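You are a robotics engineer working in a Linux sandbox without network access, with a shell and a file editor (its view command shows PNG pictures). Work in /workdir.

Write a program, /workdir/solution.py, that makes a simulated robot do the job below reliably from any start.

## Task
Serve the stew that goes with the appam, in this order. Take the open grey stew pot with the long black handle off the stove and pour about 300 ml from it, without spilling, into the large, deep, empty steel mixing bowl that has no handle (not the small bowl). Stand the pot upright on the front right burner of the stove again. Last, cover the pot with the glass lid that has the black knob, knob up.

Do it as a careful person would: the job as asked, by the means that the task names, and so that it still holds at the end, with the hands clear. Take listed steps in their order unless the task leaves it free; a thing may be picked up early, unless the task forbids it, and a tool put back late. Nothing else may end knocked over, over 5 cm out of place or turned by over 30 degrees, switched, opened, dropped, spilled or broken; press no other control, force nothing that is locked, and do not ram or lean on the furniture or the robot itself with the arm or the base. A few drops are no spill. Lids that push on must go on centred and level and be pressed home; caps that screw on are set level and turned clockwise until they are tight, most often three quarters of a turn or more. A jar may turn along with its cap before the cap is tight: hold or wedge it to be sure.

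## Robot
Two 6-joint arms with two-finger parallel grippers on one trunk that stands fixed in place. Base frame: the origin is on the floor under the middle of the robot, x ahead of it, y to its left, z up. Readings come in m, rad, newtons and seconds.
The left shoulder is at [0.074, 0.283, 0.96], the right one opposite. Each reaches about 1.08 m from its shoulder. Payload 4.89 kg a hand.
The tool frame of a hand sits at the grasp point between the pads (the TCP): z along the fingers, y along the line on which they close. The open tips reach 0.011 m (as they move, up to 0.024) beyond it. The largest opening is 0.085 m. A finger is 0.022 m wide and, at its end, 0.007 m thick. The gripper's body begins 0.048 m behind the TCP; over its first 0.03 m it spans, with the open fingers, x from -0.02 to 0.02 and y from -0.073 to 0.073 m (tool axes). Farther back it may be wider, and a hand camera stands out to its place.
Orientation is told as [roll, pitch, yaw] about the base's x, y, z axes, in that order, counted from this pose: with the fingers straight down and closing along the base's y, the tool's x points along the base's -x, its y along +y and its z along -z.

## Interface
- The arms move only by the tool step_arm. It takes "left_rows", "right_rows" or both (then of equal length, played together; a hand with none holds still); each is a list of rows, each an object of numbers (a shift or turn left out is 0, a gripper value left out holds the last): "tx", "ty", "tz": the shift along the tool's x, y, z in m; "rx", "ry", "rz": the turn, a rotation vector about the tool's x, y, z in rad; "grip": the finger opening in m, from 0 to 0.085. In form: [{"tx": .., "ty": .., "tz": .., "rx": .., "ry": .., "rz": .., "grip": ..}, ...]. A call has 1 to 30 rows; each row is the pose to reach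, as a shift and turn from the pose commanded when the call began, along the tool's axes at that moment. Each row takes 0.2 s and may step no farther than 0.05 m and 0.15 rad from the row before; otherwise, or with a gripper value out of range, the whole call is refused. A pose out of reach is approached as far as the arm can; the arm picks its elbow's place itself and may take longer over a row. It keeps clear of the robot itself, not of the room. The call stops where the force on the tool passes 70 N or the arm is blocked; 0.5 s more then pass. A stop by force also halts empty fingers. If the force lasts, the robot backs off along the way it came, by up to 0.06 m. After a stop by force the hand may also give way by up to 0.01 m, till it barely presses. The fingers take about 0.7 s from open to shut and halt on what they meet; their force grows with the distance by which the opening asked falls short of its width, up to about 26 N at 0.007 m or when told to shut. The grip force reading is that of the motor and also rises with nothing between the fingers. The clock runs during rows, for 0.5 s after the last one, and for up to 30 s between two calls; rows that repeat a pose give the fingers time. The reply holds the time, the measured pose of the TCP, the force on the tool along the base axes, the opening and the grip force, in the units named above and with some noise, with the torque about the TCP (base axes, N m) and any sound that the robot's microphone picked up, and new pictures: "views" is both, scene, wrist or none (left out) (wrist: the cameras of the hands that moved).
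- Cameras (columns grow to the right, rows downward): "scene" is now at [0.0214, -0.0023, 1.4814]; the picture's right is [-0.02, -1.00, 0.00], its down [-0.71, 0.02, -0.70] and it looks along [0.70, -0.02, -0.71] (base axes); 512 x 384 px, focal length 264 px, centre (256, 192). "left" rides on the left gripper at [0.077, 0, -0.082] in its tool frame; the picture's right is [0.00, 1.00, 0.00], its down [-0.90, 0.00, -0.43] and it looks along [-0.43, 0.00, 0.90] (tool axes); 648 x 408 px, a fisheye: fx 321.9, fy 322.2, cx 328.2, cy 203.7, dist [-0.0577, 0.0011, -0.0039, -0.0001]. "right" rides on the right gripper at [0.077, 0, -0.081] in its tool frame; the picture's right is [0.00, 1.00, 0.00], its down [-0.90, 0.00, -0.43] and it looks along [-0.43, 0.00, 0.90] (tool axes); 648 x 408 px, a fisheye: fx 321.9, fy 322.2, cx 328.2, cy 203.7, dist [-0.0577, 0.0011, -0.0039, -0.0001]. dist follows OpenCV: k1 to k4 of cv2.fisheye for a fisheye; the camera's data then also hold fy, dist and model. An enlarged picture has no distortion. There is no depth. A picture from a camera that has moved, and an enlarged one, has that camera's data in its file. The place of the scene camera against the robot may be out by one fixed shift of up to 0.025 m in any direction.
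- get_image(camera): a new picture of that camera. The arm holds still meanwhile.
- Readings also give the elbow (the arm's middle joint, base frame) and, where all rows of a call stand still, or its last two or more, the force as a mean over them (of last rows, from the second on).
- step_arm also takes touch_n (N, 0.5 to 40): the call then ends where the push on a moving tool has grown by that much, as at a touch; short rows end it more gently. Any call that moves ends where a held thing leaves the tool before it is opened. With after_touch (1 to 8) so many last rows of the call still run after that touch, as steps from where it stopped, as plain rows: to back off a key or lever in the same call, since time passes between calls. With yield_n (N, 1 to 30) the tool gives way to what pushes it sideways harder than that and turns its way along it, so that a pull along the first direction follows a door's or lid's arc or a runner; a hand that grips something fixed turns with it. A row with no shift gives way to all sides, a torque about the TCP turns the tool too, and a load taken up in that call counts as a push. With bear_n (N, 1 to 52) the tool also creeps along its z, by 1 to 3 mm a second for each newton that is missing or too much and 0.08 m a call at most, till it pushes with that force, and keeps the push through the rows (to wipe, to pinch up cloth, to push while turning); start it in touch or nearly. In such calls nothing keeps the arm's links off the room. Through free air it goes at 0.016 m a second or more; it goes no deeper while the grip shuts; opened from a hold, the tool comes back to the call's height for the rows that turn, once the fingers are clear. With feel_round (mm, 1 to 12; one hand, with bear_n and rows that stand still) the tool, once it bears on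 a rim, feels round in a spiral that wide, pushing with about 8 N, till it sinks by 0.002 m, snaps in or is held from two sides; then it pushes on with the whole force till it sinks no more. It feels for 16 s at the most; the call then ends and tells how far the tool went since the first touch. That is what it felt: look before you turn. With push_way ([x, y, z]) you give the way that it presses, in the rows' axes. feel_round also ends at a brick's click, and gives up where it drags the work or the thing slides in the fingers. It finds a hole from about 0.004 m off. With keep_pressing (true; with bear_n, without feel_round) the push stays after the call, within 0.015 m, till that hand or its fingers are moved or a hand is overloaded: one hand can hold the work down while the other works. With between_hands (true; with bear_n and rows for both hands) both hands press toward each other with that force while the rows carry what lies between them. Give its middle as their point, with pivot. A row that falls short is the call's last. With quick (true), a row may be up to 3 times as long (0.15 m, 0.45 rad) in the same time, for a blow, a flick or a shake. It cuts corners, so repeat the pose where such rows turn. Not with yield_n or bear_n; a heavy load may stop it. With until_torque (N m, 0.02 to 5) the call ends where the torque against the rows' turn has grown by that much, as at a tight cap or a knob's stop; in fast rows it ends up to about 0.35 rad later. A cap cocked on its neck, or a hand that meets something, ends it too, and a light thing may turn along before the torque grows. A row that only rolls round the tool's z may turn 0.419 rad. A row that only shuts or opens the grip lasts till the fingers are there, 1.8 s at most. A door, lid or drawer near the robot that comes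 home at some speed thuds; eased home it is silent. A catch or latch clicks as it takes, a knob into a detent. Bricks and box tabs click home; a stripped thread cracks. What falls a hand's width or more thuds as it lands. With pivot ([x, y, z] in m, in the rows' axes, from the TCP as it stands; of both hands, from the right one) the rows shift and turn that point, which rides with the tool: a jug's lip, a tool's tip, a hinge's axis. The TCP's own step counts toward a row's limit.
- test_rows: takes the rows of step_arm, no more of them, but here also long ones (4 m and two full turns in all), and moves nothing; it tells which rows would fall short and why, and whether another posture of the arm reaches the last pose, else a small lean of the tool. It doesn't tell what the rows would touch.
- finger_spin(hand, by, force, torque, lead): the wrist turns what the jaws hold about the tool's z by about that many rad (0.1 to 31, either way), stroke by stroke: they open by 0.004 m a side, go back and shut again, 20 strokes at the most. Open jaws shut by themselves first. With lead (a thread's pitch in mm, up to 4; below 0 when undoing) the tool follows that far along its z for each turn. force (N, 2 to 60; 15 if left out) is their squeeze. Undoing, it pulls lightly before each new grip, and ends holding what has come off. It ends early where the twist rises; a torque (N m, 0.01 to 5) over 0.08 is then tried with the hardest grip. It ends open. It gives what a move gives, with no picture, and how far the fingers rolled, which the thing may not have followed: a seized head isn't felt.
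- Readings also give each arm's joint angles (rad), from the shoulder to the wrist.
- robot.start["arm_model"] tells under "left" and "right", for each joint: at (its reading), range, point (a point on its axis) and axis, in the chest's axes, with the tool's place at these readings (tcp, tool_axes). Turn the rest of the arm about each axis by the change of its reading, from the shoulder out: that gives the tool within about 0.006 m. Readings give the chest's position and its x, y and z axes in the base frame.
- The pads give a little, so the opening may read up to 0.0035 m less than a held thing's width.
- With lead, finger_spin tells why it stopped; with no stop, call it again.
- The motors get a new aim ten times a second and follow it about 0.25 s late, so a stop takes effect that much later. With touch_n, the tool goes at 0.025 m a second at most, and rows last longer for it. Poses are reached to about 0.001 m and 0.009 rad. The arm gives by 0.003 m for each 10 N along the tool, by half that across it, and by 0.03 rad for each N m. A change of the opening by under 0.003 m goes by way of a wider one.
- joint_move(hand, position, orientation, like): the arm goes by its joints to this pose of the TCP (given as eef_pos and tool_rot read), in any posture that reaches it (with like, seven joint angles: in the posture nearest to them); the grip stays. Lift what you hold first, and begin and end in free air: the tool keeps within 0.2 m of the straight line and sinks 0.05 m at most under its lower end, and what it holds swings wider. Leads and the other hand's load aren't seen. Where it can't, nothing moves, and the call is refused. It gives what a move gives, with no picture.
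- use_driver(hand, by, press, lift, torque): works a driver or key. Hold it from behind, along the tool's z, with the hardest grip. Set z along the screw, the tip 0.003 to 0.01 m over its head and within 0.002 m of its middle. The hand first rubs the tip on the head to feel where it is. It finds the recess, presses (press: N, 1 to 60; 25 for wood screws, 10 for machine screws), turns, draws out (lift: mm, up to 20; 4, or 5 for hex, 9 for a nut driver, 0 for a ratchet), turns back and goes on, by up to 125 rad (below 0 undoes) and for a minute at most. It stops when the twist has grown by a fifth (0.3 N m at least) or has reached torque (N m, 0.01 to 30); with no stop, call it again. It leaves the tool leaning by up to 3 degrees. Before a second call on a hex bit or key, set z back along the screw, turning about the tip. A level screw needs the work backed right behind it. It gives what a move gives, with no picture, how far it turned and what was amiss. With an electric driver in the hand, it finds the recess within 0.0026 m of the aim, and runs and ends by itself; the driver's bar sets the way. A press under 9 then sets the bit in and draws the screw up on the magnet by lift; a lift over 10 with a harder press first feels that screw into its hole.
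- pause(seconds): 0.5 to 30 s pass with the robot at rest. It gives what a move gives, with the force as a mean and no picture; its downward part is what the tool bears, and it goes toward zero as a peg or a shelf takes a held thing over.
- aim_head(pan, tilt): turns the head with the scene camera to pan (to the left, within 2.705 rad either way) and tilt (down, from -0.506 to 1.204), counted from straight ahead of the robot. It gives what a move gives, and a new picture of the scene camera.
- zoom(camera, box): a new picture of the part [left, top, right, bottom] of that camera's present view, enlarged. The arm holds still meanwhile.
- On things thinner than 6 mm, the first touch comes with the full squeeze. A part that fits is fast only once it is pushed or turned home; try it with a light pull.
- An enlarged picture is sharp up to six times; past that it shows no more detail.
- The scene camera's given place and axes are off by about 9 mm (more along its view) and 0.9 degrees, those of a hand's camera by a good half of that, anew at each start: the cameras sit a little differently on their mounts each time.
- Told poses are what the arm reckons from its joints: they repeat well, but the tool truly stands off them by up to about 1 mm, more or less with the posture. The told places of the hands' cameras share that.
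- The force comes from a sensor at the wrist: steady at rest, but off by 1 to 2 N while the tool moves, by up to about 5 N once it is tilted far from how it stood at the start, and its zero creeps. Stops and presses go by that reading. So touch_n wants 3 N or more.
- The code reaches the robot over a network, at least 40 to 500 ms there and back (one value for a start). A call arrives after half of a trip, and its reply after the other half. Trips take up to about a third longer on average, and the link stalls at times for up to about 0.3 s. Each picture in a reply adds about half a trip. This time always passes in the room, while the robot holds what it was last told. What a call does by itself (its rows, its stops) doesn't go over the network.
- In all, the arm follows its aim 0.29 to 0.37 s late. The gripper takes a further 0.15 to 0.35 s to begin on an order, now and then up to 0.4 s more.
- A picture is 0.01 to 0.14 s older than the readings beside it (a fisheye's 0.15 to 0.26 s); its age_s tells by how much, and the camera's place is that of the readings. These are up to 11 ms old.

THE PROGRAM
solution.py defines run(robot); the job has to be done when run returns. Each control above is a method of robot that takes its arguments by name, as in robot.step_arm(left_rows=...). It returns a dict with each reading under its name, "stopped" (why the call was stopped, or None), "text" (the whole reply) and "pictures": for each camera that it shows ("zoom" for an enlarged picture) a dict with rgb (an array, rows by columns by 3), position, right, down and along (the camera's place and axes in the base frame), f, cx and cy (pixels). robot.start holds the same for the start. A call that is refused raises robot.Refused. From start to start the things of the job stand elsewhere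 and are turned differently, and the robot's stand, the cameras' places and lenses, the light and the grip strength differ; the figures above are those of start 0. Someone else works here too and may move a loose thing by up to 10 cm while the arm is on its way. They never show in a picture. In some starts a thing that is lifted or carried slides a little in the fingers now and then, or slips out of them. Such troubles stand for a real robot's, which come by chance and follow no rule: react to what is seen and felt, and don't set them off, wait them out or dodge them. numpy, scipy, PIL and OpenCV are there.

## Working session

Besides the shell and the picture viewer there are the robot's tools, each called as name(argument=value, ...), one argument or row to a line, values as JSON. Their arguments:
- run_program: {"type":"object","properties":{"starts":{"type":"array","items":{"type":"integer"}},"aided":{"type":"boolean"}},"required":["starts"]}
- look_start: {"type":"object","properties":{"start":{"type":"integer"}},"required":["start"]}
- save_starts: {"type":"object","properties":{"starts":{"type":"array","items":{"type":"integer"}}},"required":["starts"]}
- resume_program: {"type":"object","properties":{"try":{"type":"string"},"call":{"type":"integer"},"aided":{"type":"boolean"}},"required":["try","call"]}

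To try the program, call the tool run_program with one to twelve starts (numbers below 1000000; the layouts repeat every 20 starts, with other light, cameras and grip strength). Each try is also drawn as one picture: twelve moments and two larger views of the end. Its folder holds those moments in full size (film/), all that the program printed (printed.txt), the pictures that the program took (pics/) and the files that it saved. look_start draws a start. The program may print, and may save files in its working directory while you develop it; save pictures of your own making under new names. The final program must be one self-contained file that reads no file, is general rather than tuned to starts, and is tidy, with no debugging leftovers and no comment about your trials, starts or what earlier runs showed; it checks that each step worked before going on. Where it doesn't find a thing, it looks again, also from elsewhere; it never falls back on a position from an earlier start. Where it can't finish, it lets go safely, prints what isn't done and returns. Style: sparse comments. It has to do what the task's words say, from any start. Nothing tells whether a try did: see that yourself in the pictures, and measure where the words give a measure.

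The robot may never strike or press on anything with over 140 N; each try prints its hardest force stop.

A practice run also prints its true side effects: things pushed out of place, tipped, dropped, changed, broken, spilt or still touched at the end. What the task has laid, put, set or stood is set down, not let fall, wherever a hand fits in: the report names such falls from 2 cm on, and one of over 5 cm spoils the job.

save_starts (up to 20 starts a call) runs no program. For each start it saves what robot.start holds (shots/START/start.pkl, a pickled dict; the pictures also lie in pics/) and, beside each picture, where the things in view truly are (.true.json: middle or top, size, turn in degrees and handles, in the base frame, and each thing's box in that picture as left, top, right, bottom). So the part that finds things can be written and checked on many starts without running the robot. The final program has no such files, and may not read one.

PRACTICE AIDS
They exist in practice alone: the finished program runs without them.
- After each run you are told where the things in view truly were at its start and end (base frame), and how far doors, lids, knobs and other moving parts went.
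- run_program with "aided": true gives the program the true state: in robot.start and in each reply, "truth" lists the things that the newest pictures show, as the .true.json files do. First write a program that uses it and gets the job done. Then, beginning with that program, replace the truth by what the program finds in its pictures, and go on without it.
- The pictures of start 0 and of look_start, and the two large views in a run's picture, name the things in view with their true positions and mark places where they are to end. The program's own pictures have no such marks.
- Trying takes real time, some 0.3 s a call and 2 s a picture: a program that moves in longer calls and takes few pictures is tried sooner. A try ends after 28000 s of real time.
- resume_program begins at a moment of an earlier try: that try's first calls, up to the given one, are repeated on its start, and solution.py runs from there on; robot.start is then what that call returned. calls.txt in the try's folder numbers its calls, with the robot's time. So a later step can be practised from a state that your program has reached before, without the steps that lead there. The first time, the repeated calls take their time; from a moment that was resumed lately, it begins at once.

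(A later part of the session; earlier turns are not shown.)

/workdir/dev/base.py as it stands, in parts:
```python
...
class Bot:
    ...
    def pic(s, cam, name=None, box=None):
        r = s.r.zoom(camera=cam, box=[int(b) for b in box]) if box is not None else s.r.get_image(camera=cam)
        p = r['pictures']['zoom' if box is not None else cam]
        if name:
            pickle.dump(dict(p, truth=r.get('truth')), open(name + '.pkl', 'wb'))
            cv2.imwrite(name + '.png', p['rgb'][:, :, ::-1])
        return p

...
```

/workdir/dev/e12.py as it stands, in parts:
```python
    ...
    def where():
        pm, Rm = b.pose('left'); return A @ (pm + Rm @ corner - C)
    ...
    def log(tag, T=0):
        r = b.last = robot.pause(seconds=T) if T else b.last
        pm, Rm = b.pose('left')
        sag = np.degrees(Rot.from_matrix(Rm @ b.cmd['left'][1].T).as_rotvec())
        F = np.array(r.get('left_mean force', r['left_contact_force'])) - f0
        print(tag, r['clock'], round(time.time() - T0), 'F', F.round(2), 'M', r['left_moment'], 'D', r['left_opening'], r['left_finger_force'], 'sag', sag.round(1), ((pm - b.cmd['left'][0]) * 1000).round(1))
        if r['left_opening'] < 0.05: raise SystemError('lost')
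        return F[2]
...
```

View /tmp/m.png

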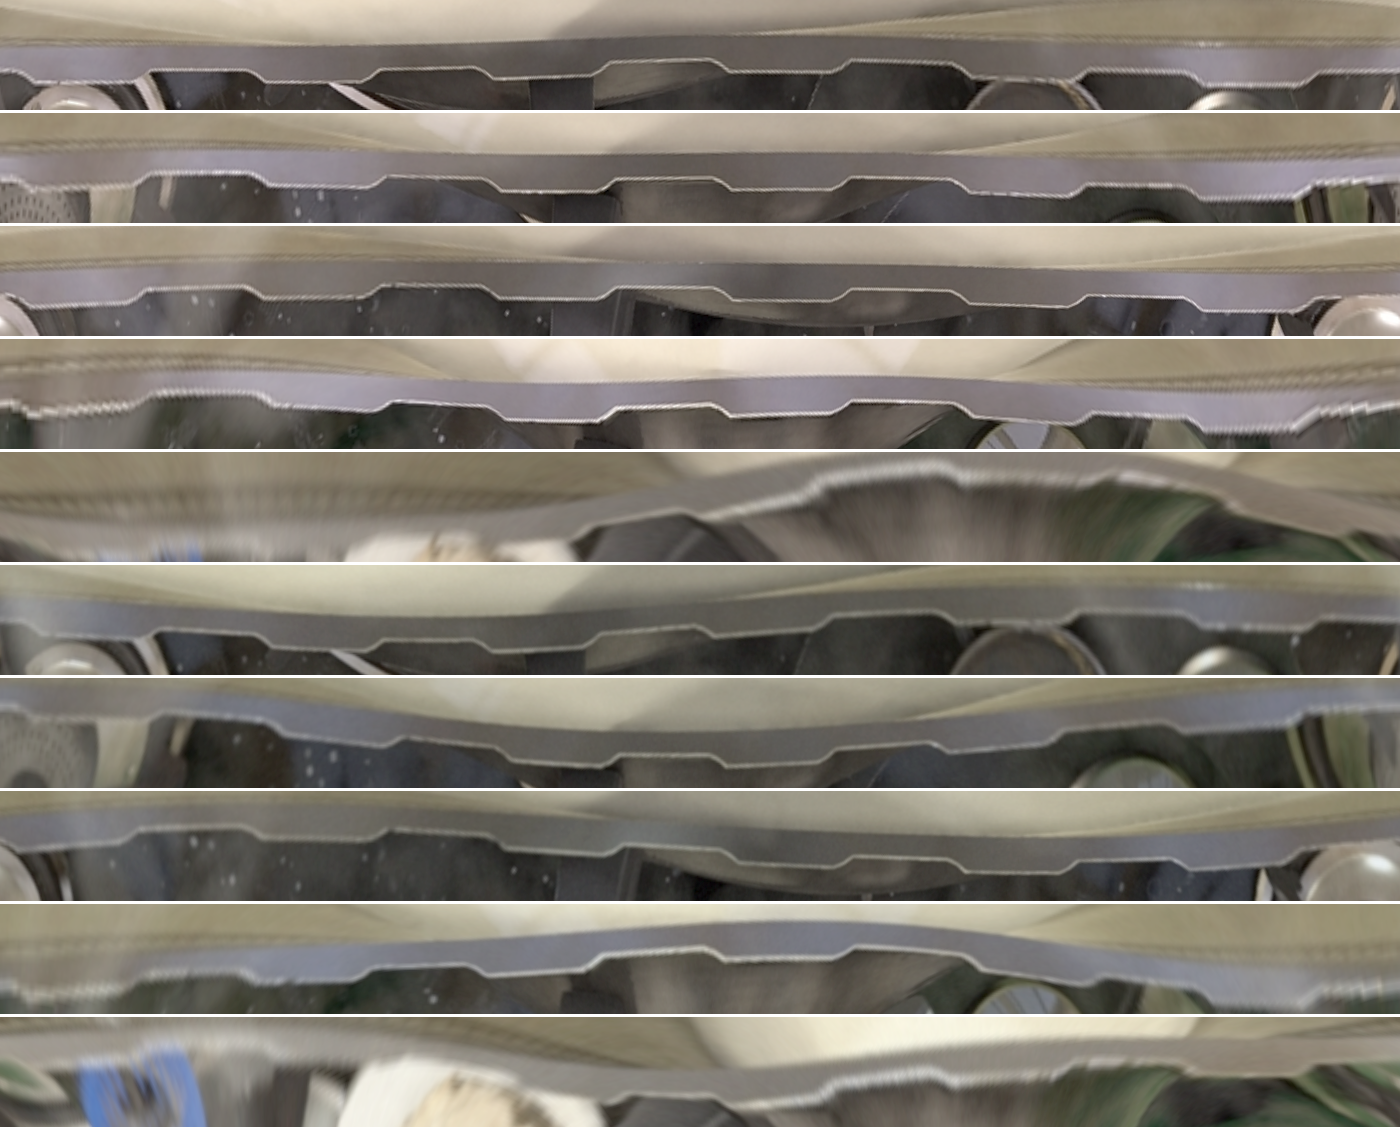

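```bash
mkdir -p /workdir/src; cd /workdir; cat > src/a_geom.py <<'EOF'
"""Pour 300 ml of stew into the mixing bowl, put the pot back and cover it."""
import cv2
import numpy as np
from scipy.ndimage import gaussian_filter, maximum_filter
from scipy.optimize import least_squares
from scipy.spatial.transform import Rotation

UP = np.array([0.0, 0.0, 1.0])
DOWN = np.diag([-1.0, 1.0, -1.0])

# Sizes of the things (m) and the heights at which the search for them begins.
POT_R, POT_LUG, POT_MOUTH, POT_Z = 0.0844, 0.0036, 0.0776, 1.03
BOWL_R, BOWL_Z = 0.0945, 0.893
LID_R, LID_Z, KNOB_BASE_R = 0.101, 0.812, 0.03
BURNER_R, BURNER_BELOW_RIM = 0.089, 0.133
LUG_TO_HANDLE = np.radians(5.4)


class Trouble(Exception):
    """A step that didn't work."""


def rot(v):
    return Rotation.from_rotvec(np.asarray(v, float)).as_matrix()


def rotvec(R):
    return Rotation.from_matrix(R).as_rotvec()


def heading(a):
    a = np.asarray(a, float)
    return np.stack([np.cos(a), np.sin(a), 0 * a], -1)


def flat(v):
    return float(np.hypot(v[0], v[1]))


def frame(z, y):
    z = z / np.linalg.norm(z)
    y = y - z * (y @ z)
    y = y / np.linalg.norm(y)
    return np.array([np.cross(y, z), y, z]).T


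def leaning(azimuth, lean, roll=0.0):
    """Fingers down, rolled, then leant towards the azimuth (degrees)."""
    azimuth, lean, roll = np.radians([azimuth, lean, roll])
    return rot(UP * azimuth) @ rot([0, -lean, 0]) @ rot(UP * roll) @ DOWN


def project(pic, points):
    d = np.asarray(points, float) - pic['position']
    x, y, z = d @ pic['right'], d @ pic['down'], d @ pic['along']
    if pic.get('model') == 'fisheye':
        r = np.hypot(x, y) + 1e-12
        t = np.arctan2(r, z)
        scale = np.where(t < 1.4, t * np.polyval([*pic['dist'][::-1], 1], t * t), 1e3) / r
    else:
        scale = 1 / np.maximum(z, 1e-6)
    return np.stack([pic['cx'] + pic['f'] * x * scale,
                     pic['cy'] + pic.get('fy', pic['f']) * y * scale], -1)


def sample(pic, points, image=None):
    """The picture's values (log brightness by default) at these places; NaN outside it."""
    if image is None:
        image = np.log(pic['rgb'].mean(2) + 12.0)
    uv = np.clip(project(pic, points) - 0.5, -9, 9999).astype(np.float32)
    return cv2.remap(image.astype(np.float32), uv[..., 0], uv[..., 1], cv2.INTER_LINEAR,
                     borderValue=(np.nan,) * 4)


def ring_candidates(pic, radius, z, low, high, step=0.003):
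    """Centres of level circles of this radius at height z, best first, with scores."""
    pad = radius + 4 * step
    xs, ys = (np.arange(a - pad, b + pad, step) for a, b in zip(low, high))
    grid = np.stack(np.broadcast_arrays(xs[:, None], ys[None, :], z), -1)
    view = sample(pic, grid, gaussian_filter(np.log(pic['rgb'].mean(2) + 12.0), 0.8))
    gx, gy = (np.nan_to_num(g) for g in np.gradient(view))
    field = (gx + 1j * gy) ** 2 / (gx * gx + gy * gy + 0.04 ** 2)
    n = int(pad / step)
    k = np.arange(-n, n + 1) * step
    w = k[:, None] + 1j * k[None, :]
    band = np.exp(-0.5 * ((np.abs(w) - radius) / step) ** 2)
    kernel = band * np.exp(2j * np.angle(w)) / band.sum()
    score = cv2.filter2D(field.real, -1, kernel.real) + cv2.filter2D(field.imag, -1, kernel.imag)
    score, grid = score[n:-n, n:-n], grid[n:-n, n:-n]
    peaks = (score == maximum_filter(score, 25)) & (score > 0.15)
    return sorted(zip(score[peaks], grid[peaks]), key=lambda c: -c[0])[:6]


def lug_profile(a):
    """Radius of the pot's flange, by the angle from the middle of a lug."""
    off = np.abs((a + np.pi / 6) % (np.pi / 3) - np.pi / 6)
    return POT_R + POT_LUG * np.clip(0.5 + (np.radians(15) - off) / np.radians(4.5), 0, 1)


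def trace_ring(pic, centre, profile, line=True, reach=0.012, grow=0.06, turns=(0.0,), normal=UP):
    """Follow a ring's outline (a bright line, or else an edge) near the given centre.

    Returns the centre, the best of the turns, the share of the outline seen and its points.
    """
    step, a = 0.0003, np.radians(np.arange(0, 360, 2))
    ways = heading(a) @ rot(np.cross(UP, normal)).T
    mean = profile(a).mean()
    margin = 1.5 * reach + grow * mean + 0.008
    radii = np.arange(mean - margin, mean + margin, step)
    view = sample(pic, centre + radii[:, None, None] * ways)
    sigma = max(2.0, 1.1 * np.linalg.norm(centre - pic['position']) / pic['f'] / step)
    if line:
        strength = -gaussian_filter(view, (sigma, 0), order=(2, 0)) * sigma ** 2
    else:
        strength = np.abs(gaussian_filter(view, (sigma, 0), order=(1, 0))) * sigma
    strength = np.nan_to_num(strength).clip(0)
    vote = gaussian_filter(strength / (strength + 0.04), (2, 0))
    shifts = np.arange(-reach, reach + 1e-6, 0.001)
    trials = np.stack(np.meshgrid(np.arange(-grow * mean, grow * mean + 1e-6, 0.0007), shifts, shifts),
                      -1).reshape(-1, 3)
    basis = np.stack([np.ones_like(a), np.cos(a), np.sin(a), np.cos(2 * a), np.sin(2 * a)], -1)
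    offsets = trials @ basis[::3, :3].T - (trials[:, 1:] @ [np.sin(a[::3]), -np.cos(a[::3])]) ** 2 / (2 * mean)
    columns = np.arange(len(a))

    def index(r):
        return np.clip(np.rint((r - radii[0]) / step).astype(int), 0, len(radii) - 1)

    scores = np.array([vote[index(profile(a - t)[::3] + offsets), columns[::3]].mean(1) for t in turns])
    i, j = np.unravel_index(scores.argmax(), scores.shape)
    shape, fit = profile(a - turns[i]), np.r_[trials[j], 0, 0]
    for window in (7, 5, 4):
        rows = np.clip(index(shape + basis @ fit) + np.arange(-window, window + 1)[:, None], 0, len(radii) - 1)
        best = rows[strength[rows, columns].argmax(0), columns]
        seen = (strength[best, columns] > 0.012) & (best > rows[0]) & (best < rows[-1])
        if seen.sum() < 20:
            return centre, turns[i], 0.0, None
        fit = least_squares(lambda f: np.r_[(basis @ f + shape - radii[best])[seen], 0.3 * f[3:]], fit,
                            loss='cauchy', f_scale=0.0004).x
    seen &= np.abs(basis @ fit + shape - radii[best]) < 0.0007
    middle = centre + fit[1] * ways[0] + fit[2] * ways[45]
    middle = pic['position'] + (middle - pic['position']) * mean / (mean + fit[0])
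    return middle, turns[i], seen.mean(), (centre + radii[best, None] * ways)[seen]


def circle(radius):
    return lambda a: np.full(np.shape(a), radius)
EOF
cat > /tmp/a.py <<'EOF'
import sys,pickle,time; sys.path.insert(0,'/workdir/src')
from a_geom import *
np.set_printoptions(precision=1, suppress=True, linewidth=170)
for s in (0,1,3,4,5,8,12,15):
    D=pickle.load(open(f'/workdir/runs/020_start{s}/data.pkl','rb'))
    T={x['name']:np.array(x['centre']) for x in D['head']['truth']}
    C=T['stew pot']+[0.034,-0.011,0.047]; B=T['steel mixing bowl']+[0,0,0.046]; L=T['large glass lid']-[0,0,0.017]
    f=lambda c,X:' | '.join(f'{sc:.2f} {((p-X)[:2]*1000).round().astype(int)}' for sc,p in c[:3])
    print(s,'pot ',f(ring_candidates(D['lsurvey'],POT_MOUTH,POT_Z,(0.55,0.05),(1.0,0.65)),C),'  head',f(ring_candidates(D['head'],POT_MOUTH,POT_Z,(0.55,0.05),(1.0,0.65)),C))
    print(s,'bowl',f(ring_candidates(D['rsurvey'],BOWL_R,BOWL_Z,(0.35,-0.5),(0.85,0.3)),B),'  head',f(ring_candidates(D['head'],BOWL_R,BOWL_Z,(0.35,-0.5),(0.85,0.3)),B))
    print(s,'lid ',f(ring_candidates(D['rsurvey'],LID_R,LID_Z,(0.35,-0.8),(0.85,0.2)),L),'  head',f(ring_candidates(D['head'],LID_R,LID_Z,(0.35,-0.8),(0.85,0.2)),L))
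EOF
python /tmp/a.py; python - <<'EOF'
import pickle, cv2, numpy as np
rows=[]
for s in (4,15):
    D=pickle.load(open(f'/workdir/runs/020_start{s}/data.pkl','rb'))
    rows.append(np.hstack([cv2.resize(D[k]['rgb'][:,:,::-1],(w,290),interpolation=cv2.INTER_AREA) for k,w in (('lsurvey',460),('rsurvey',460),('lid',290),('bowl',290))]))
cv2.imwrite('/tmp/m.png',np.vstack(rows))
EOF
```

```text
0 pot  0.62 [4 1] | 0.42 [ -56 -209] | 0.31 [-221 -215]   head 0.39 [10 28] | 0.37 [-152  -50] | 0.36 [ -59 -281]
0 bowl 0.84 [-10  -1] | 0.45 [ 245 -274] | 0.41 [230 -55]   head 0.87 [ 5 29] | 0.63 [ 251 -265] | 0.57 [ -79 -340]
0 lid  0.75 [-6  1] | 0.74 [ 27 451] | 0.44 [318 127]   head 0.79 [ 0 34] | 0.73 [ 96 454] | 0.32 [294 400]
1 pot  0.57 [ 5 -7] | 0.40 [ -76 -196] | 0.35 [-64 350]   head 0.41 [-178  -76] | 0.36 [-19 -16] | 0.34 [ 41 194]
1 bowl 0.87 [-5  3] | 0.46 [220  66] | 0.45 [ 241 -162]   head 0.94 [-14  -3] | 0.57 [ 208 -183] | 0.48 [193  72]
1 lid  0.80 [-4  2] | 0.71 [ 41 332] | 0.34 [-19 326]   head 0.81 [ 77 293] | 0.71 [-19  11] | 0.28 [-34 458]
3 pot  0.63 [-12   4] | 0.43 [ -36 -170] | 0.39 [-177 -170]   head 0.53 [-24   4] | 0.38 [  6 295] | 0.31 [-162  -38]
3 bowl 0.85 [-3 10] | 0.59 [195 -50] | 0.40 [ -72 -392]   head 0.93 [-18   7] | 0.61 [ 174 -293] | 0.46 [159 -29]
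3 lid  0.82 [303 142] | 0.78 [-3 10] | 0.67 [ 66 493]   head 0.85 [312 115] | 0.77 [-18  16] | 0.76 [ 93 454]
4 pot  0.62 [ 5 -5] | 0.43 [-247 -191] | 0.38 [ -70 -176]   head 0.38 [-166  -38] | 0.32 [-22  16] | 0.32 [20 19]
4 bowl 0.77 [-14  -7] | 0.47 [ 238 -280] | 0.40 [202 -31]   head 0.88 [ 4 17] | 0.60 [ 241 -262] | 0.59 [ -41 -199]
4 lid  0.74 [-11   2] | 0.68 [-14 269] | 0.38 [-65 278]   head 0.70 [10 14] | 0.68 [ 46 263] | 0.25 [ 154 -127]
5 pot  0.67 [-9 -1] | 0.45 [ -36 -193] | 0.37 [-51 353]   head 0.54 [-12 -22] | 0.39 [ 15 299] | 0.34 [-156  -85]
5 bowl 0.79 [ 5 -2] | 0.49 [ 266 -290] | 0.48 [263 -41]   head 0.91 [  2 -17] | 0.56 [227 -32] | 0.55 [ 254 -296]
5 lid  0.77 [338   3] | 0.76 [ 8 -6] | 0.65 [ 29 318]   head 0.80 [  8 -12] | 0.80 [359 -36] | 0.79 [ 71 264]
8 pot  0.61 [-7  0] | 0.50 [-247 -231] | 0.40 [ -64 -198]   head 0.43 [-49   0] | 0.36 [-100  -18] | 0.35 [-199  -51]
8 bowl 0.84 [3 8] | 0.43 [ 231 -229] | 0.43 [222  -1]   head 0.87 [-27  11] | 0.51 [165  26] | 0.49 [ 207 -226]
8 lid  0.77 [3 6] | 0.66 [ 57 270] | 0.28 [180  99]   head 0.82 [ 66 228] | 0.78 [-24  18] | 0.24 [243  21]
12 pot  0.59 [-3  7] | 0.42 [ -45 -203] | 0.33 [  78 -293]   head 0.55 [  9 -11] | 0.35 [ -45 -296] | 0.33 [ 33 190]
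12 bowl 0.81 [ -4 -10] | 0.42 [224 -64] | 0.41 [ 230 -304]   head 0.94 [11 -4] | 0.59 [ 242 -295] | 0.53 [221 -40]
12 lid  0.85 [293 118] | 0.78 [-4 -5] | 0.74 [ 11 439]   head 0.81 [11  7] | 0.77 [ 74 418] | 0.77 [335  94]
15 pot  0.57 [-23   2] | 0.37 [-65 356] | 0.36 [ -65 -172]   head 0.44 [-35 -22] | 0.42 [-83 -40] | 0.37 [ 25 239]
15 bowl 0.88 [-3 -6] | 0.53 [213  24] | 0.41 [ 228 -225]   head 0.90 [-33  -9] | 0.56 [162  39] | 0.53 [ 198 -213]
15 lid  0.79 [-4 -5] | 0.74 [ 50 448] | 0.40 [302 472]   head 0.84 [ 62 412] | 0.71 [-43   1] | 0.67 [302 166]
```

View /tmp/m.png

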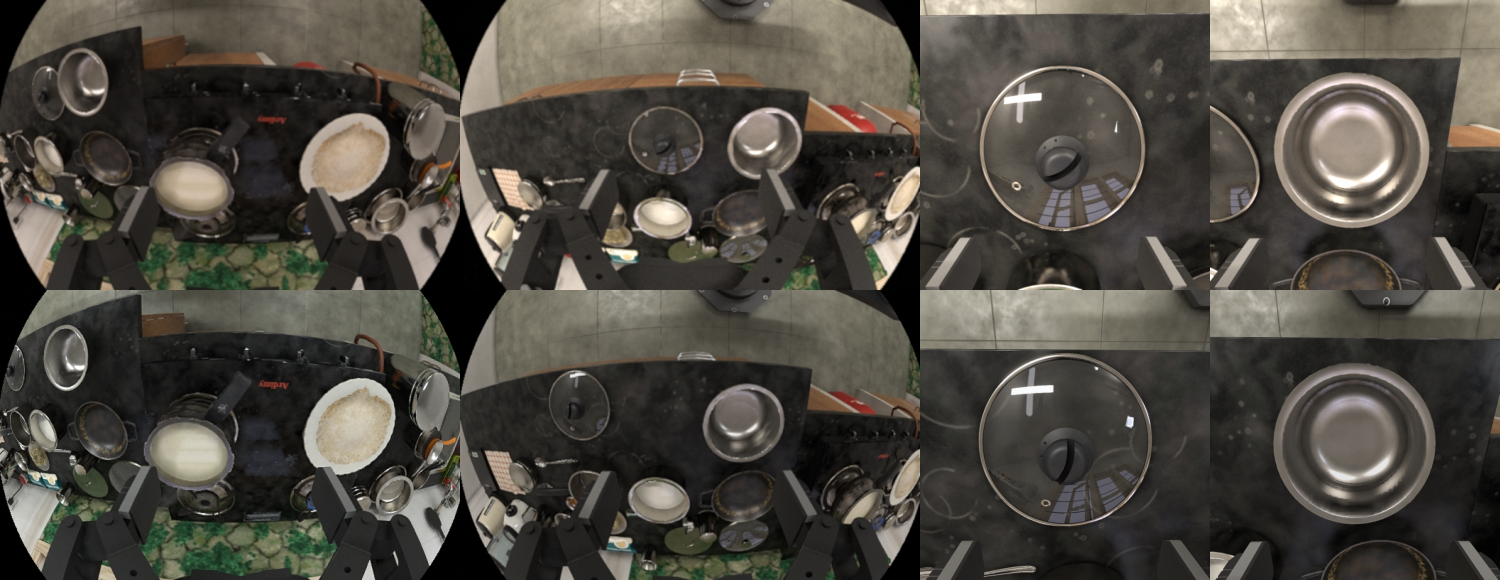

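```bash
cd /workdir; ls; ls dev src runs; cat dev/base.py
```

```text
dev
pics
runs
shots
solution.py
src
start0
dev:
base.py
e1.py
e10.py
e11.py
e12.py
e13.py
e2.py
e3.py
e4.py
e5.py
e6.py
e7.py
e8.py
e9.py
grid.py
mont.py
tri.py

runs:
002_start0
003_start0
004_start0
005_start0
006_start0
007_start0
008_start0
009_start0
010_start0
011_start0
012_start0
013_start0
014_start0
015_start0
016_start0
017_start0
018_start0
019_start0
019_start3
020_start0
020_start1
020_start12
020_start15
020_start3
020_start4
020_start5
020_start8

src:
a_geom.py
import numpy as np, cv2, pickle, time
from scipy.spatial.transform import Rotation as Rot

DOWN = np.diag([-1.0, 1.0, -1.0])

def rot(v):
    return Rot.from_rotvec(np.asarray(v, float)).as_matrix()

def from_rpy(rpy):
    return Rot.from_euler('xyz', rpy).as_matrix() @ DOWN

def to_rpy(R):
    return Rot.from_matrix(R @ DOWN).as_euler('xyz')

class Bot:
    def __init__(s, robot):
        s.r = robot
        s.last = robot.start
        s.cmd = {h: s.pose(h) for h in ('left', 'right')}
        s.n = 0
    def pose(s, h):
        return np.array(s.last[h + '_eef_pos'], float), from_rpy(s.last[h + '_tool_rot'])
    def rows(s, h, poses, grip=None):
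        p0, R0 = s.cmd[h]
        out = []
        for p, R in poses:
            t = R0.T @ (p - p0); w = Rot.from_matrix(R0.T @ R).as_rotvec()
            row = dict(zip(('tx', 'ty', 'tz', 'rx', 'ry', 'rz'), map(float, (*t, *w))))
            if grip is not None: row['grip'] = float(grip)
            out.append(row)
        return out
    def play(s, h, poses, grip=None, **kw):
        for i in range(0, len(poses), 30):
            part = poses[i:i + 30]
            s.last = s.r.step_arm(**{h + '_rows': s.rows(h, part, grip)}, **kw)
            for l in s.last['text'].split('\n'):
                if 'out of reach' in l or 'ound' in l: print('!!', l)
            if s.last['stopped']:
                print('stopped', s.last['stopped'])
                s.cmd[h] = s.pose(h)
                return False
            s.cmd[h] = part[-1]
        return True
    def line(s, h, p, R=None, v=0.04, w=0.12, smooth=False):
        p0, R0 = s.cmd[h]
        p = np.asarray(p, float)
        R = R0 if R is None else R
        rv = Rot.from_matrix(R @ R0.T).as_rotvec()
        n = max(1, int(np.ceil(max(np.linalg.norm(p - p0) / v, np.linalg.norm(rv) / w) * (1.57 if smooth else 1))))
        u = np.arange(1, n + 1) / n
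        if smooth: u = (1 - np.cos(np.pi * u)) / 2
        return [(p0 + (p - p0) * a, rot(rv * a) @ R0) for a in u]
    def move(s, h, p, R=None, v=0.04, w=0.12, grip=None, smooth=False, **kw):
        return s.play(h, s.line(h, p, R, v, w, smooth), grip, **kw)
    def grip(s, h, g, n=1):
        return s.play(h, [s.cmd[h]] * n, g)
    def pic(s, cam, name=None, box=None):
        r = s.r.zoom(camera=cam, box=[int(b) for b in box]) if box is not None else s.r.get_image(camera=cam)
        p = r['pictures']['zoom' if box is not None else cam]
        if name:
            pickle.dump(dict(p, truth=r.get('truth')), open(name + '.pkl', 'wb'))
            cv2.imwrite(name + '.png', p['rgb'][:, :, ::-1])
        return p

def project(c, P):
    d = np.asarray(P, float) - c['position']
    x, y, z = d @ c['right'], d @ c['down'], d @ c['along']
    if c.get('model') == 'fisheye':
        r = np.hypot(x, y) + 1e-12
        t = np.arctan2(r, z); k = c['dist']
        td = t * (1 + k[0] * t**2 + k[1] * t**4 + k[2] * t**6 + k[3] * t**8)
        return np.stack([c['cx'] + c['f'] * td * x / r, c['cy'] + c['fy'] * td * y / r], -1)
    return np.stack([c['cx'] + c['f'] * x / z, c['cy'] + c.get('fy', c['f']) * y / z], -1)

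def ray(c, uv):
    uv = np.asarray(uv, float)
    x = (uv[..., 0] - c['cx']) / c['f']; y = (uv[..., 1] - c['cy']) / c.get('fy', c['f'])
    z = np.ones_like(x)
    if c.get('model') == 'fisheye':
        td = np.hypot(x, y) + 1e-12; t = td.copy(); k = c['dist']
        for _ in range(20):
            t = td / (1 + k[0] * t**2 + k[1] * t**4 + k[2] * t**6 + k[3] * t**8)
        x, y, z = x / td * np.sin(t), y / td * np.sin(t), np.cos(t)
    d = x[..., None] * c['right'] + y[..., None] * c['down'] + z[..., None] * c['along']
    return d / np.linalg.norm(d, axis=-1, keepdims=True)

def on_plane(c, uv, z):
    d = ray(c, uv)
    return c['position'] + d * ((z - c['position'][2]) / d[..., 2])[..., None]

CAM = np.array([0.077, 0, -0.082])
def cam_pose(eye, target, down):
    """tool pose with the camera at eye looking at target"""
    a = np.asarray(target, float) - eye; a /= np.linalg.norm(a)
    d = np.asarray(down, float); d = d - a * (d @ a); d /= np.linalg.norm(d)
    r = np.cross(d, a)
    Ct = np.array([[0, 1, 0], [-0.903, 0, -0.4295], [-0.4295, 0, 0.903]]).T
    R = np.array([r, d, a]).T @ np.linalg.inv(Ct)
    R = Rot.from_matrix(R).as_matrix()
    return np.asarray(eye) - R @ CAM, R

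np.set_printoptions(precision=4, suppress=True, linewidth=170)
def show(b, h, tag='', truth=False):
    r = b.last
    print(tag, 't', r['clock'], 'pos', r[h + '_eef_pos'], 'rot', r[h + '_tool_rot'], 'F', r[h + '_contact_force'], 'M', r[h + '_moment'], 'open', r[h + '_opening'], r[h + '_finger_force'], [l for l in r['text'].split('\n') if 'sound' in l.lower() or 'hear' in l.lower()])
    if truth:
        t = b.r.get_image(camera='scene').get('truth') or []
        for x in t:
            if x['name'] in ('stew pot',): print('    ', x['centre'], x['yaw'], x['tilt'], x['foot_top_z'], {k: v for k, v in x.items() if k not in ('name', 'centre', 'size', 'yaw', 'tilt', 'foot_top_z')})

def frame(z, y):
    z = np.asarray(z, float); z = z / np.linalg.norm(z)
    y = np.asarray(y, float); y = y - z * (y @ z); y /= np.linalg.norm(y)
    return np.array([np.cross(y, z), y, z]).T
UP = np.array([0, 0, 1.0])

class Kin:
    def __init__(s, start, h):
        m = start['arm_model'][h]
        s.at = np.array(m['at']); s.lim = np.array(m['range'])
        s.pt = np.array(m['point']) + np.array(start['chest position']); s.ax = np.array(m['axis'])
        s.tcp = np.array(m['tcp']) + np.array(start['chest position']); s.R = Rot.from_matrix(np.array(m['tool_axes']).T).as_matrix()
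        s.free = [0, 1, 3, 4, 5, 6]
    def fk(s, q, full=False):
        R = np.eye(3); t = np.zeros(3); pts = []; axs = []
        for i in s.free:
            pts.append(R @ s.pt[i] + t); axs.append(R @ s.ax[i])
            A = rot(s.ax[i] * (q[i] - s.at[i]))
            t = t + R @ (s.pt[i] - A @ s.pt[i]); R = R @ A
        p = R @ s.tcp + t
        return (p, R @ s.R, np.array(pts), np.array(axs)) if full else (p, R @ s.R)
    def ik(s, p, R, q):
        q = np.array(q, float)
        for _ in range(100):
            p1, R1, pts, axs = s.fk(q, True)
            e = np.r_[p - p1, 0.3 * Rot.from_matrix(R @ R1.T).as_rotvec()]
            if np.linalg.norm(e) < 1e-4: return q
            J = np.vstack([np.cross(axs, p1 - pts).T, 0.3 * axs.T])
            dq = J.T @ np.linalg.solve(J @ J.T + 1e-4 * np.eye(6), e)
            q[s.free] += dq * min(1, 0.3 / np.abs(dq).max())
            q = np.clip(q, s.lim[:, 0], s.lim[:, 1])
        return None

def jmove(b, K, h, q):
    p, R = K.fk(q)
    b.last = b.r.joint_move(hand=h, position=[float(v) for v in p], orientation=[float(v) for v in to_rpy(R)], like=[float(v) for v in q])
    b.cmd[h] = (p, R)
    print('jmove', np.array(q), b.last[h + '_joint angles'], b.last['clock'], b.last['stopped'])
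def jpath(b, K, h, q1, n):
    q0 = np.array(b.last[h + '_joint angles'])
    for k in range(1, n + 1):
        jmove(b, K, h, q0 + (q1 - q0) * k / n)

def pot_truth(b):
    t = b.r.get_image(camera='left').get('truth') or []
    t = [x for x in t if x['name'] == 'stew pot']
    if not t: t = [x for x in b.r.get_image(camera='scene')['truth'] if x['name'] == 'stew pot']
    t = t[0]
    A = rot(UP * np.radians(t['yaw'] + 90))
    C = np.array(t['centre']) + A @ np.array([0.034, -0.011, 0]); C[2] = 0
    a = np.radians(146.4 + t['yaw'] + 90)
    return C, np.array([np.cos(a), np.sin(a), 0]), t
```

```bash
cd /workdir; cat dev/e12.py; echo ------------; cat dev/e13.py
```

```text
FLIP = [[-0.1, -0.1, 0, 1.6, 1.3, 0.6, -0.3], [-0.1, -0.1, 0, 1.6, 1.0, 0.25, -0.3], [-0.1, -0.1, 0, 1.6, 0.8, -0.25, -0.3], [-0.1, -0.1, 0, 1.6, 0.4, -0.25, -0.3],
        [-0.1, -0.1, 0, 1.6, 0.0, -0.5, -0.3], [-0.1, -0.1, 0, 1.6, 0.0, -1.0, -0.3], [-0.1, -0.1, 0, 1.6, 0.0, -1.6, -0.5], [0.1, 0, 0, 1.6, 0.0, -2.2, -0.7]]
def run(robot):
    T0 = time.time()
    print('wall', round(T0) % 100000)
    b = Bot(robot); K = Kin(robot.start, 'left')
    def tr(name):
        t = [x for x in robot.get_image(camera='scene')['truth'] if x['name'] == name]
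        return t[0] if t else None
    b.move('right', [0.35, -0.45, 1.25])
    robot.aim_head(pan=0.25, tilt=0.7)
    for q in FLIP:
        p, R = K.fk(np.array(q, float))
        b.last = robot.joint_move(hand='left', position=p.tolist(), orientation=to_rpy(R).tolist(), like=q); b.cmd['left'] = (p, R)
    C, d, t = pot_truth(b)
    side = np.cross(UP, -d); A = np.array([d, side, UP])
    d2 = rot(-UP * np.radians(20)) @ d
    z = np.cross(UP, -d2)
    ori = lambda ph: frame(z, -(d2 * np.cos(np.radians(ph)) + UP * np.sin(np.radians(ph))))
    corner = np.array([0.011, 0.038, 0.0145])
    def at(r, s, h, ph): return C + d * r + side * s + UP * h - ori(ph) @ corner, ori(ph)
    def where():
        pm, Rm = b.pose('left'); return A @ (pm + Rm @ corner - C)
    b.move('left', *at(0.23, 0.011, 1.08, 54), grip=0.076)
    t = robot.test_rows(left_rows=b.rows('left', [at(0.16, 0.011, 0.988, 54), at(0.09, 0.011, 0.988, 54), at(0.09, 0.011, 0.993, 43)]))['text']
    if 'every row' not in t: print(t); return
    b.move('left', *at(0.16 + 0.05, 0.011, 0.988, 54))
    b.move('left', *at(0.104, 0.011, 0.988, 54), v=0.02)
    f0 = np.array(robot.pause(seconds=1)['left_mean force'])
    hit = not b.move('left', *at(0.088, 0.011, 0.988, 54), v=0.001, touch_n=3)
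    q = where(); print('wall', hit, (q * 1000).round(1))
    r = q[0] + 0.002
    b.move('left', *at(r, 0.011, 0.988, 54))
    hit = not b.move('left', *at(r, 0.011, 1.0, 54), v=0.001, touch_n=3)
    q = where(); print('ledge', hit, (q * 1000).round(1))
    h = q[2]
    b.play('left', [at(r, 0.011, h, ph) for ph in (51, 48, 46, 44, 43)])
    b.pic('left', 'seat')
    b.grip('left', 0, 2)
    def log(tag, T=0):
        r = b.last = robot.pause(seconds=T) if T else b.last
        pm, Rm = b.pose('left')
        sag = np.degrees(Rot.from_matrix(Rm @ b.cmd['left'][1].T).as_rotvec())
        F = np.array(r.get('left_mean force', r['left_contact_force'])) - f0
        print(tag, r['clock'], round(time.time() - T0), 'F', F.round(2), 'M', r['left_moment'], 'D', r['left_opening'], r['left_finger_force'], 'sag', sag.round(1), ((pm - b.cmd['left'][0]) * 1000).round(1))
        if r['left_opening'] < 0.05: raise SystemError('lost')
        return F[2]
    def pot(): 
        t = tr('stew pot')
        if t: print('    pot', t['centre'], t['yaw'], t['tilt'], t['foot_top_z'])
    log('shut'); pot()
    pg, Rg = b.pose('left')
    lip0 = C - d * 0.085 + UP * (h + 0.039)
    lip_t = Rg.T @ (lip0 - pg)
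    def pose(lip, yaw, tilt):
        Rt = rot(UP * yaw) @ rot(side * np.radians(tilt)) @ Rg
        return lip - Rt @ lip_t, Rt
    pc, Rc = b.cmd['left']
    b.move('left', pc + 0.014 * UP, rot(-side * 0.04) @ Rc, v=0.003, w=0.01); log('lift'); pot()
    b.move('left', pc + 0.05 * UP, v=0.006, smooth=True); log('lift2'); pot()
    b.pic('left', 'held')
    B = np.array(tr('steel mixing bowl')['centre']); B[2] = 0.893
    yaw = np.radians(-30); dp = rot(UP * yaw) @ d
    pr, Rr = cam_pose(B + np.array([0.0, -0.17, 0.30]), B + np.array([0, 0.05, 0]), [0, -1, 0])
    b.move('right', pr, Rr)
    b.move('left', *pose(np.array([B[0], B[1], lip0[2] + 0.05]), yaw, 0), v=0.025, w=0.04, smooth=True)
    P = lambda tl: pose(B + UP * (0.116 - 0.001 * tl), yaw, tl)
    b.move('left', *P(13), v=0.012, w=0.03, smooth=True)
    log('ready', 1); w0 = log('ready', 2); pot()
    b.pic('right', 'r0')
    tl = 31
    b.play('left', [P(a) for a in (14, 16, 18, 20, 22, 24, 26, 28, 29.5, 30.5, 31, 31, 31, 31)])
    for k in range(10):
        w = log(f'tilt {tl}') - w0
        if k % 2 == 0: b.pic('right', f'p{k}')
        if w > 2.65: break
        if w < 2.3 and tl < 35: tl += 1
        b.play('left', [P(tl)] * 4)
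    b.play('left', [P(a) for a in np.linspace(tl, 13, 9)[1:]])
    log('back', 1); w = log('back', 2) - w0; pot()
    print('poured', w)
    b.pic('right', 'r1')
    b.move('left', *pose(np.array([B[0], B[1], lip0[2] + 0.05]), yaw, 0), v=0.012, w=0.03, smooth=True)
    lipb = lip0 + np.array([0.013, 0.006, 0])
    b.move('left', *pose(lipb + 0.05 * UP, 0, 0), v=0.025, w=0.04, smooth=True)
    b.move('left', *pose(lipb + 0.012 * UP, 0, 0), v=0.008, smooth=True); log('above'); pot()
    for dz in (0.004, 0.0, -0.004, -0.008):
        b.move('left', *pose(lipb + dz * UP, 0, 0), v=0.002)
        w = log(f'dz {dz}'); pot()
        if w > -5: break
    b.grip('left', 0.076)
    log('open'); pot()
    pc, Rc = b.cmd['left']
    C = C + np.array([0.013, 0.006, 0]); q = where()
    b.play('left', [at(q[0] + 0.002, q[1], q[2] - 0.002, 50), at(q[0] + 0.004, q[1], min(q[2], h) - 0.005, 55)])
    b.move('left', *at(0.22, q[1], min(q[2], h) - 0.005, 55), v=0.02)
    log('end'); pot()
    pr, Rr = cam_pose(B + np.array([0.0, -0.01, 0.25]), B, [0, -1, 0])
    b.move('right', pr, Rr); b.pic('right', 'r2'); b.pic('right', 'r2z', [168, 84, 488, 324])
------------
FLIP = [[-0.1, -0.1, 0, 1.6, 1.3, 0.6, -0.3], [-0.1, -0.1, 0, 1.6, 1.0, 0.25, -0.3], [-0.1, -0.1, 0, 1.6, 0.8, -0.25, -0.3], [-0.1, -0.1, 0, 1.6, 0.4, -0.25, -0.3],
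        [-0.1, -0.1, 0, 1.6, 0.0, -0.5, -0.3], [-0.1, -0.1, 0, 1.6, 0.0, -1.0, -0.3], [-0.1, -0.1, 0, 1.6, 0.0, -1.6, -0.5], [0.1, 0, 0, 1.6, 0.0, -2.2, -0.7]]
def tool(az, lean, roll=0):
    return rot(UP * np.radians(az)) @ rot([0, -np.radians(lean), 0]) @ rot(UP * np.radians(roll)) @ DOWN
def run(robot):
    b = Bot(robot); K = Kin(robot.start, 'left')
    S = {h: (dict(robot.start['pictures'][h]), b.pose(h)) for h in ('left', 'right')}
    out = {}
    def cam(h):
        c, (p0, R0) = S[h]; p, R = b.pose(h); A = R @ R0.T
        return dict(c, position=p + A @ (c['position'] - p0), right=A @ c['right'], down=A @ c['down'], along=A @ c['along'])
    def shot(h, name, centre=None, r=None):
        if centre is None: rep = robot.get_image(camera=h); c = rep['pictures'][h]
        else:
            c = cam(h); u = project(c, centre); a = c['f'] * np.arctan(r / np.linalg.norm(centre - c['position']))
            box = [int(max(0, u[0] - a)), int(max(0, u[1] - a)), int(min(648, u[0] + a)), int(min(408, u[1] + a))]
            rep = robot.zoom(camera=h, box=box); c = dict(rep['pictures']['zoom'], box=box)
        out[name] = dict(c, truth=rep.get('truth'), tool=b.pose(h) if h != 'scene' else None)
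    T = {x['name']: np.array(x['centre']) for x in robot.start['truth']}
    B, L = T['steel mixing bowl'], T['large glass lid']; B[2] = 0.893; L[2] = 0.81
    C = T['stew pot'] + [0.034, -0.011, 0.047]; d = np.array([-0.833, 0.553, 0])
    b.move('left', [0.6, 0.33, 1.3], tool(0, 5)); shot('left', 'lsurvey')
    b.move('right', [0.45, -0.25, 1.27], DOWN); shot('right', 'rsurvey')
    b.move('right', L + [0, 0, 0.2]); shot('right', 'lid', L, 0.14)
    b.move('right', B + [0, 0, 0.2]); shot('right', 'bowl', B, 0.14)
    b.move('right', *cam_pose(B + np.array([0.0, -0.19, 0.33]), B + np.array([0.04, 0.1, 0.05]), [0, -1, 0]))
    shot('right', 'watch'); shot('right', 'watchpot', C - [0, 0, 0.03], 0.17)
    for roll in (-90, 0, 90):
        R = tool(0, 15, roll)
        b.move('left', C + 0.04 * d - R[:, 2] * 0.17, R); shot('left', f'top{roll}', C + 0.05 * d, 0.16)
    b.move('left', [0.5, 0.35, 1.3], DOWN)
    b.move('right', [0.35, -0.45, 1.25], DOWN)
    for q in FLIP:
        p, R = K.fk(np.array(q, float))
        b.last = robot.joint_move(hand='left', position=p.tolist(), orientation=to_rpy(R).tolist(), like=q); b.cmd['left'] = (p, R)
    print(b.cmd['left'][0], b.cmd['left'][1].round(2).tolist())
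    R = tool(5, 82, 0); R = R @ rot([0, 0, np.pi])
    if R[2, 0] < 0: R = R @ rot([0, 0, np.pi])
    b.move('left', C + np.array([-0.18, 0.0, 0.085]), R); shot('left', 'side', C + 0.03 * d - [0, 0, 0.04], 0.17)
    print(b.last['left_joint angles'])
    robot.aim_head(pan=0, tilt=0.8); shot('scene', 'head')
    pickle.dump(out, open('data.pkl', 'wb'))
```

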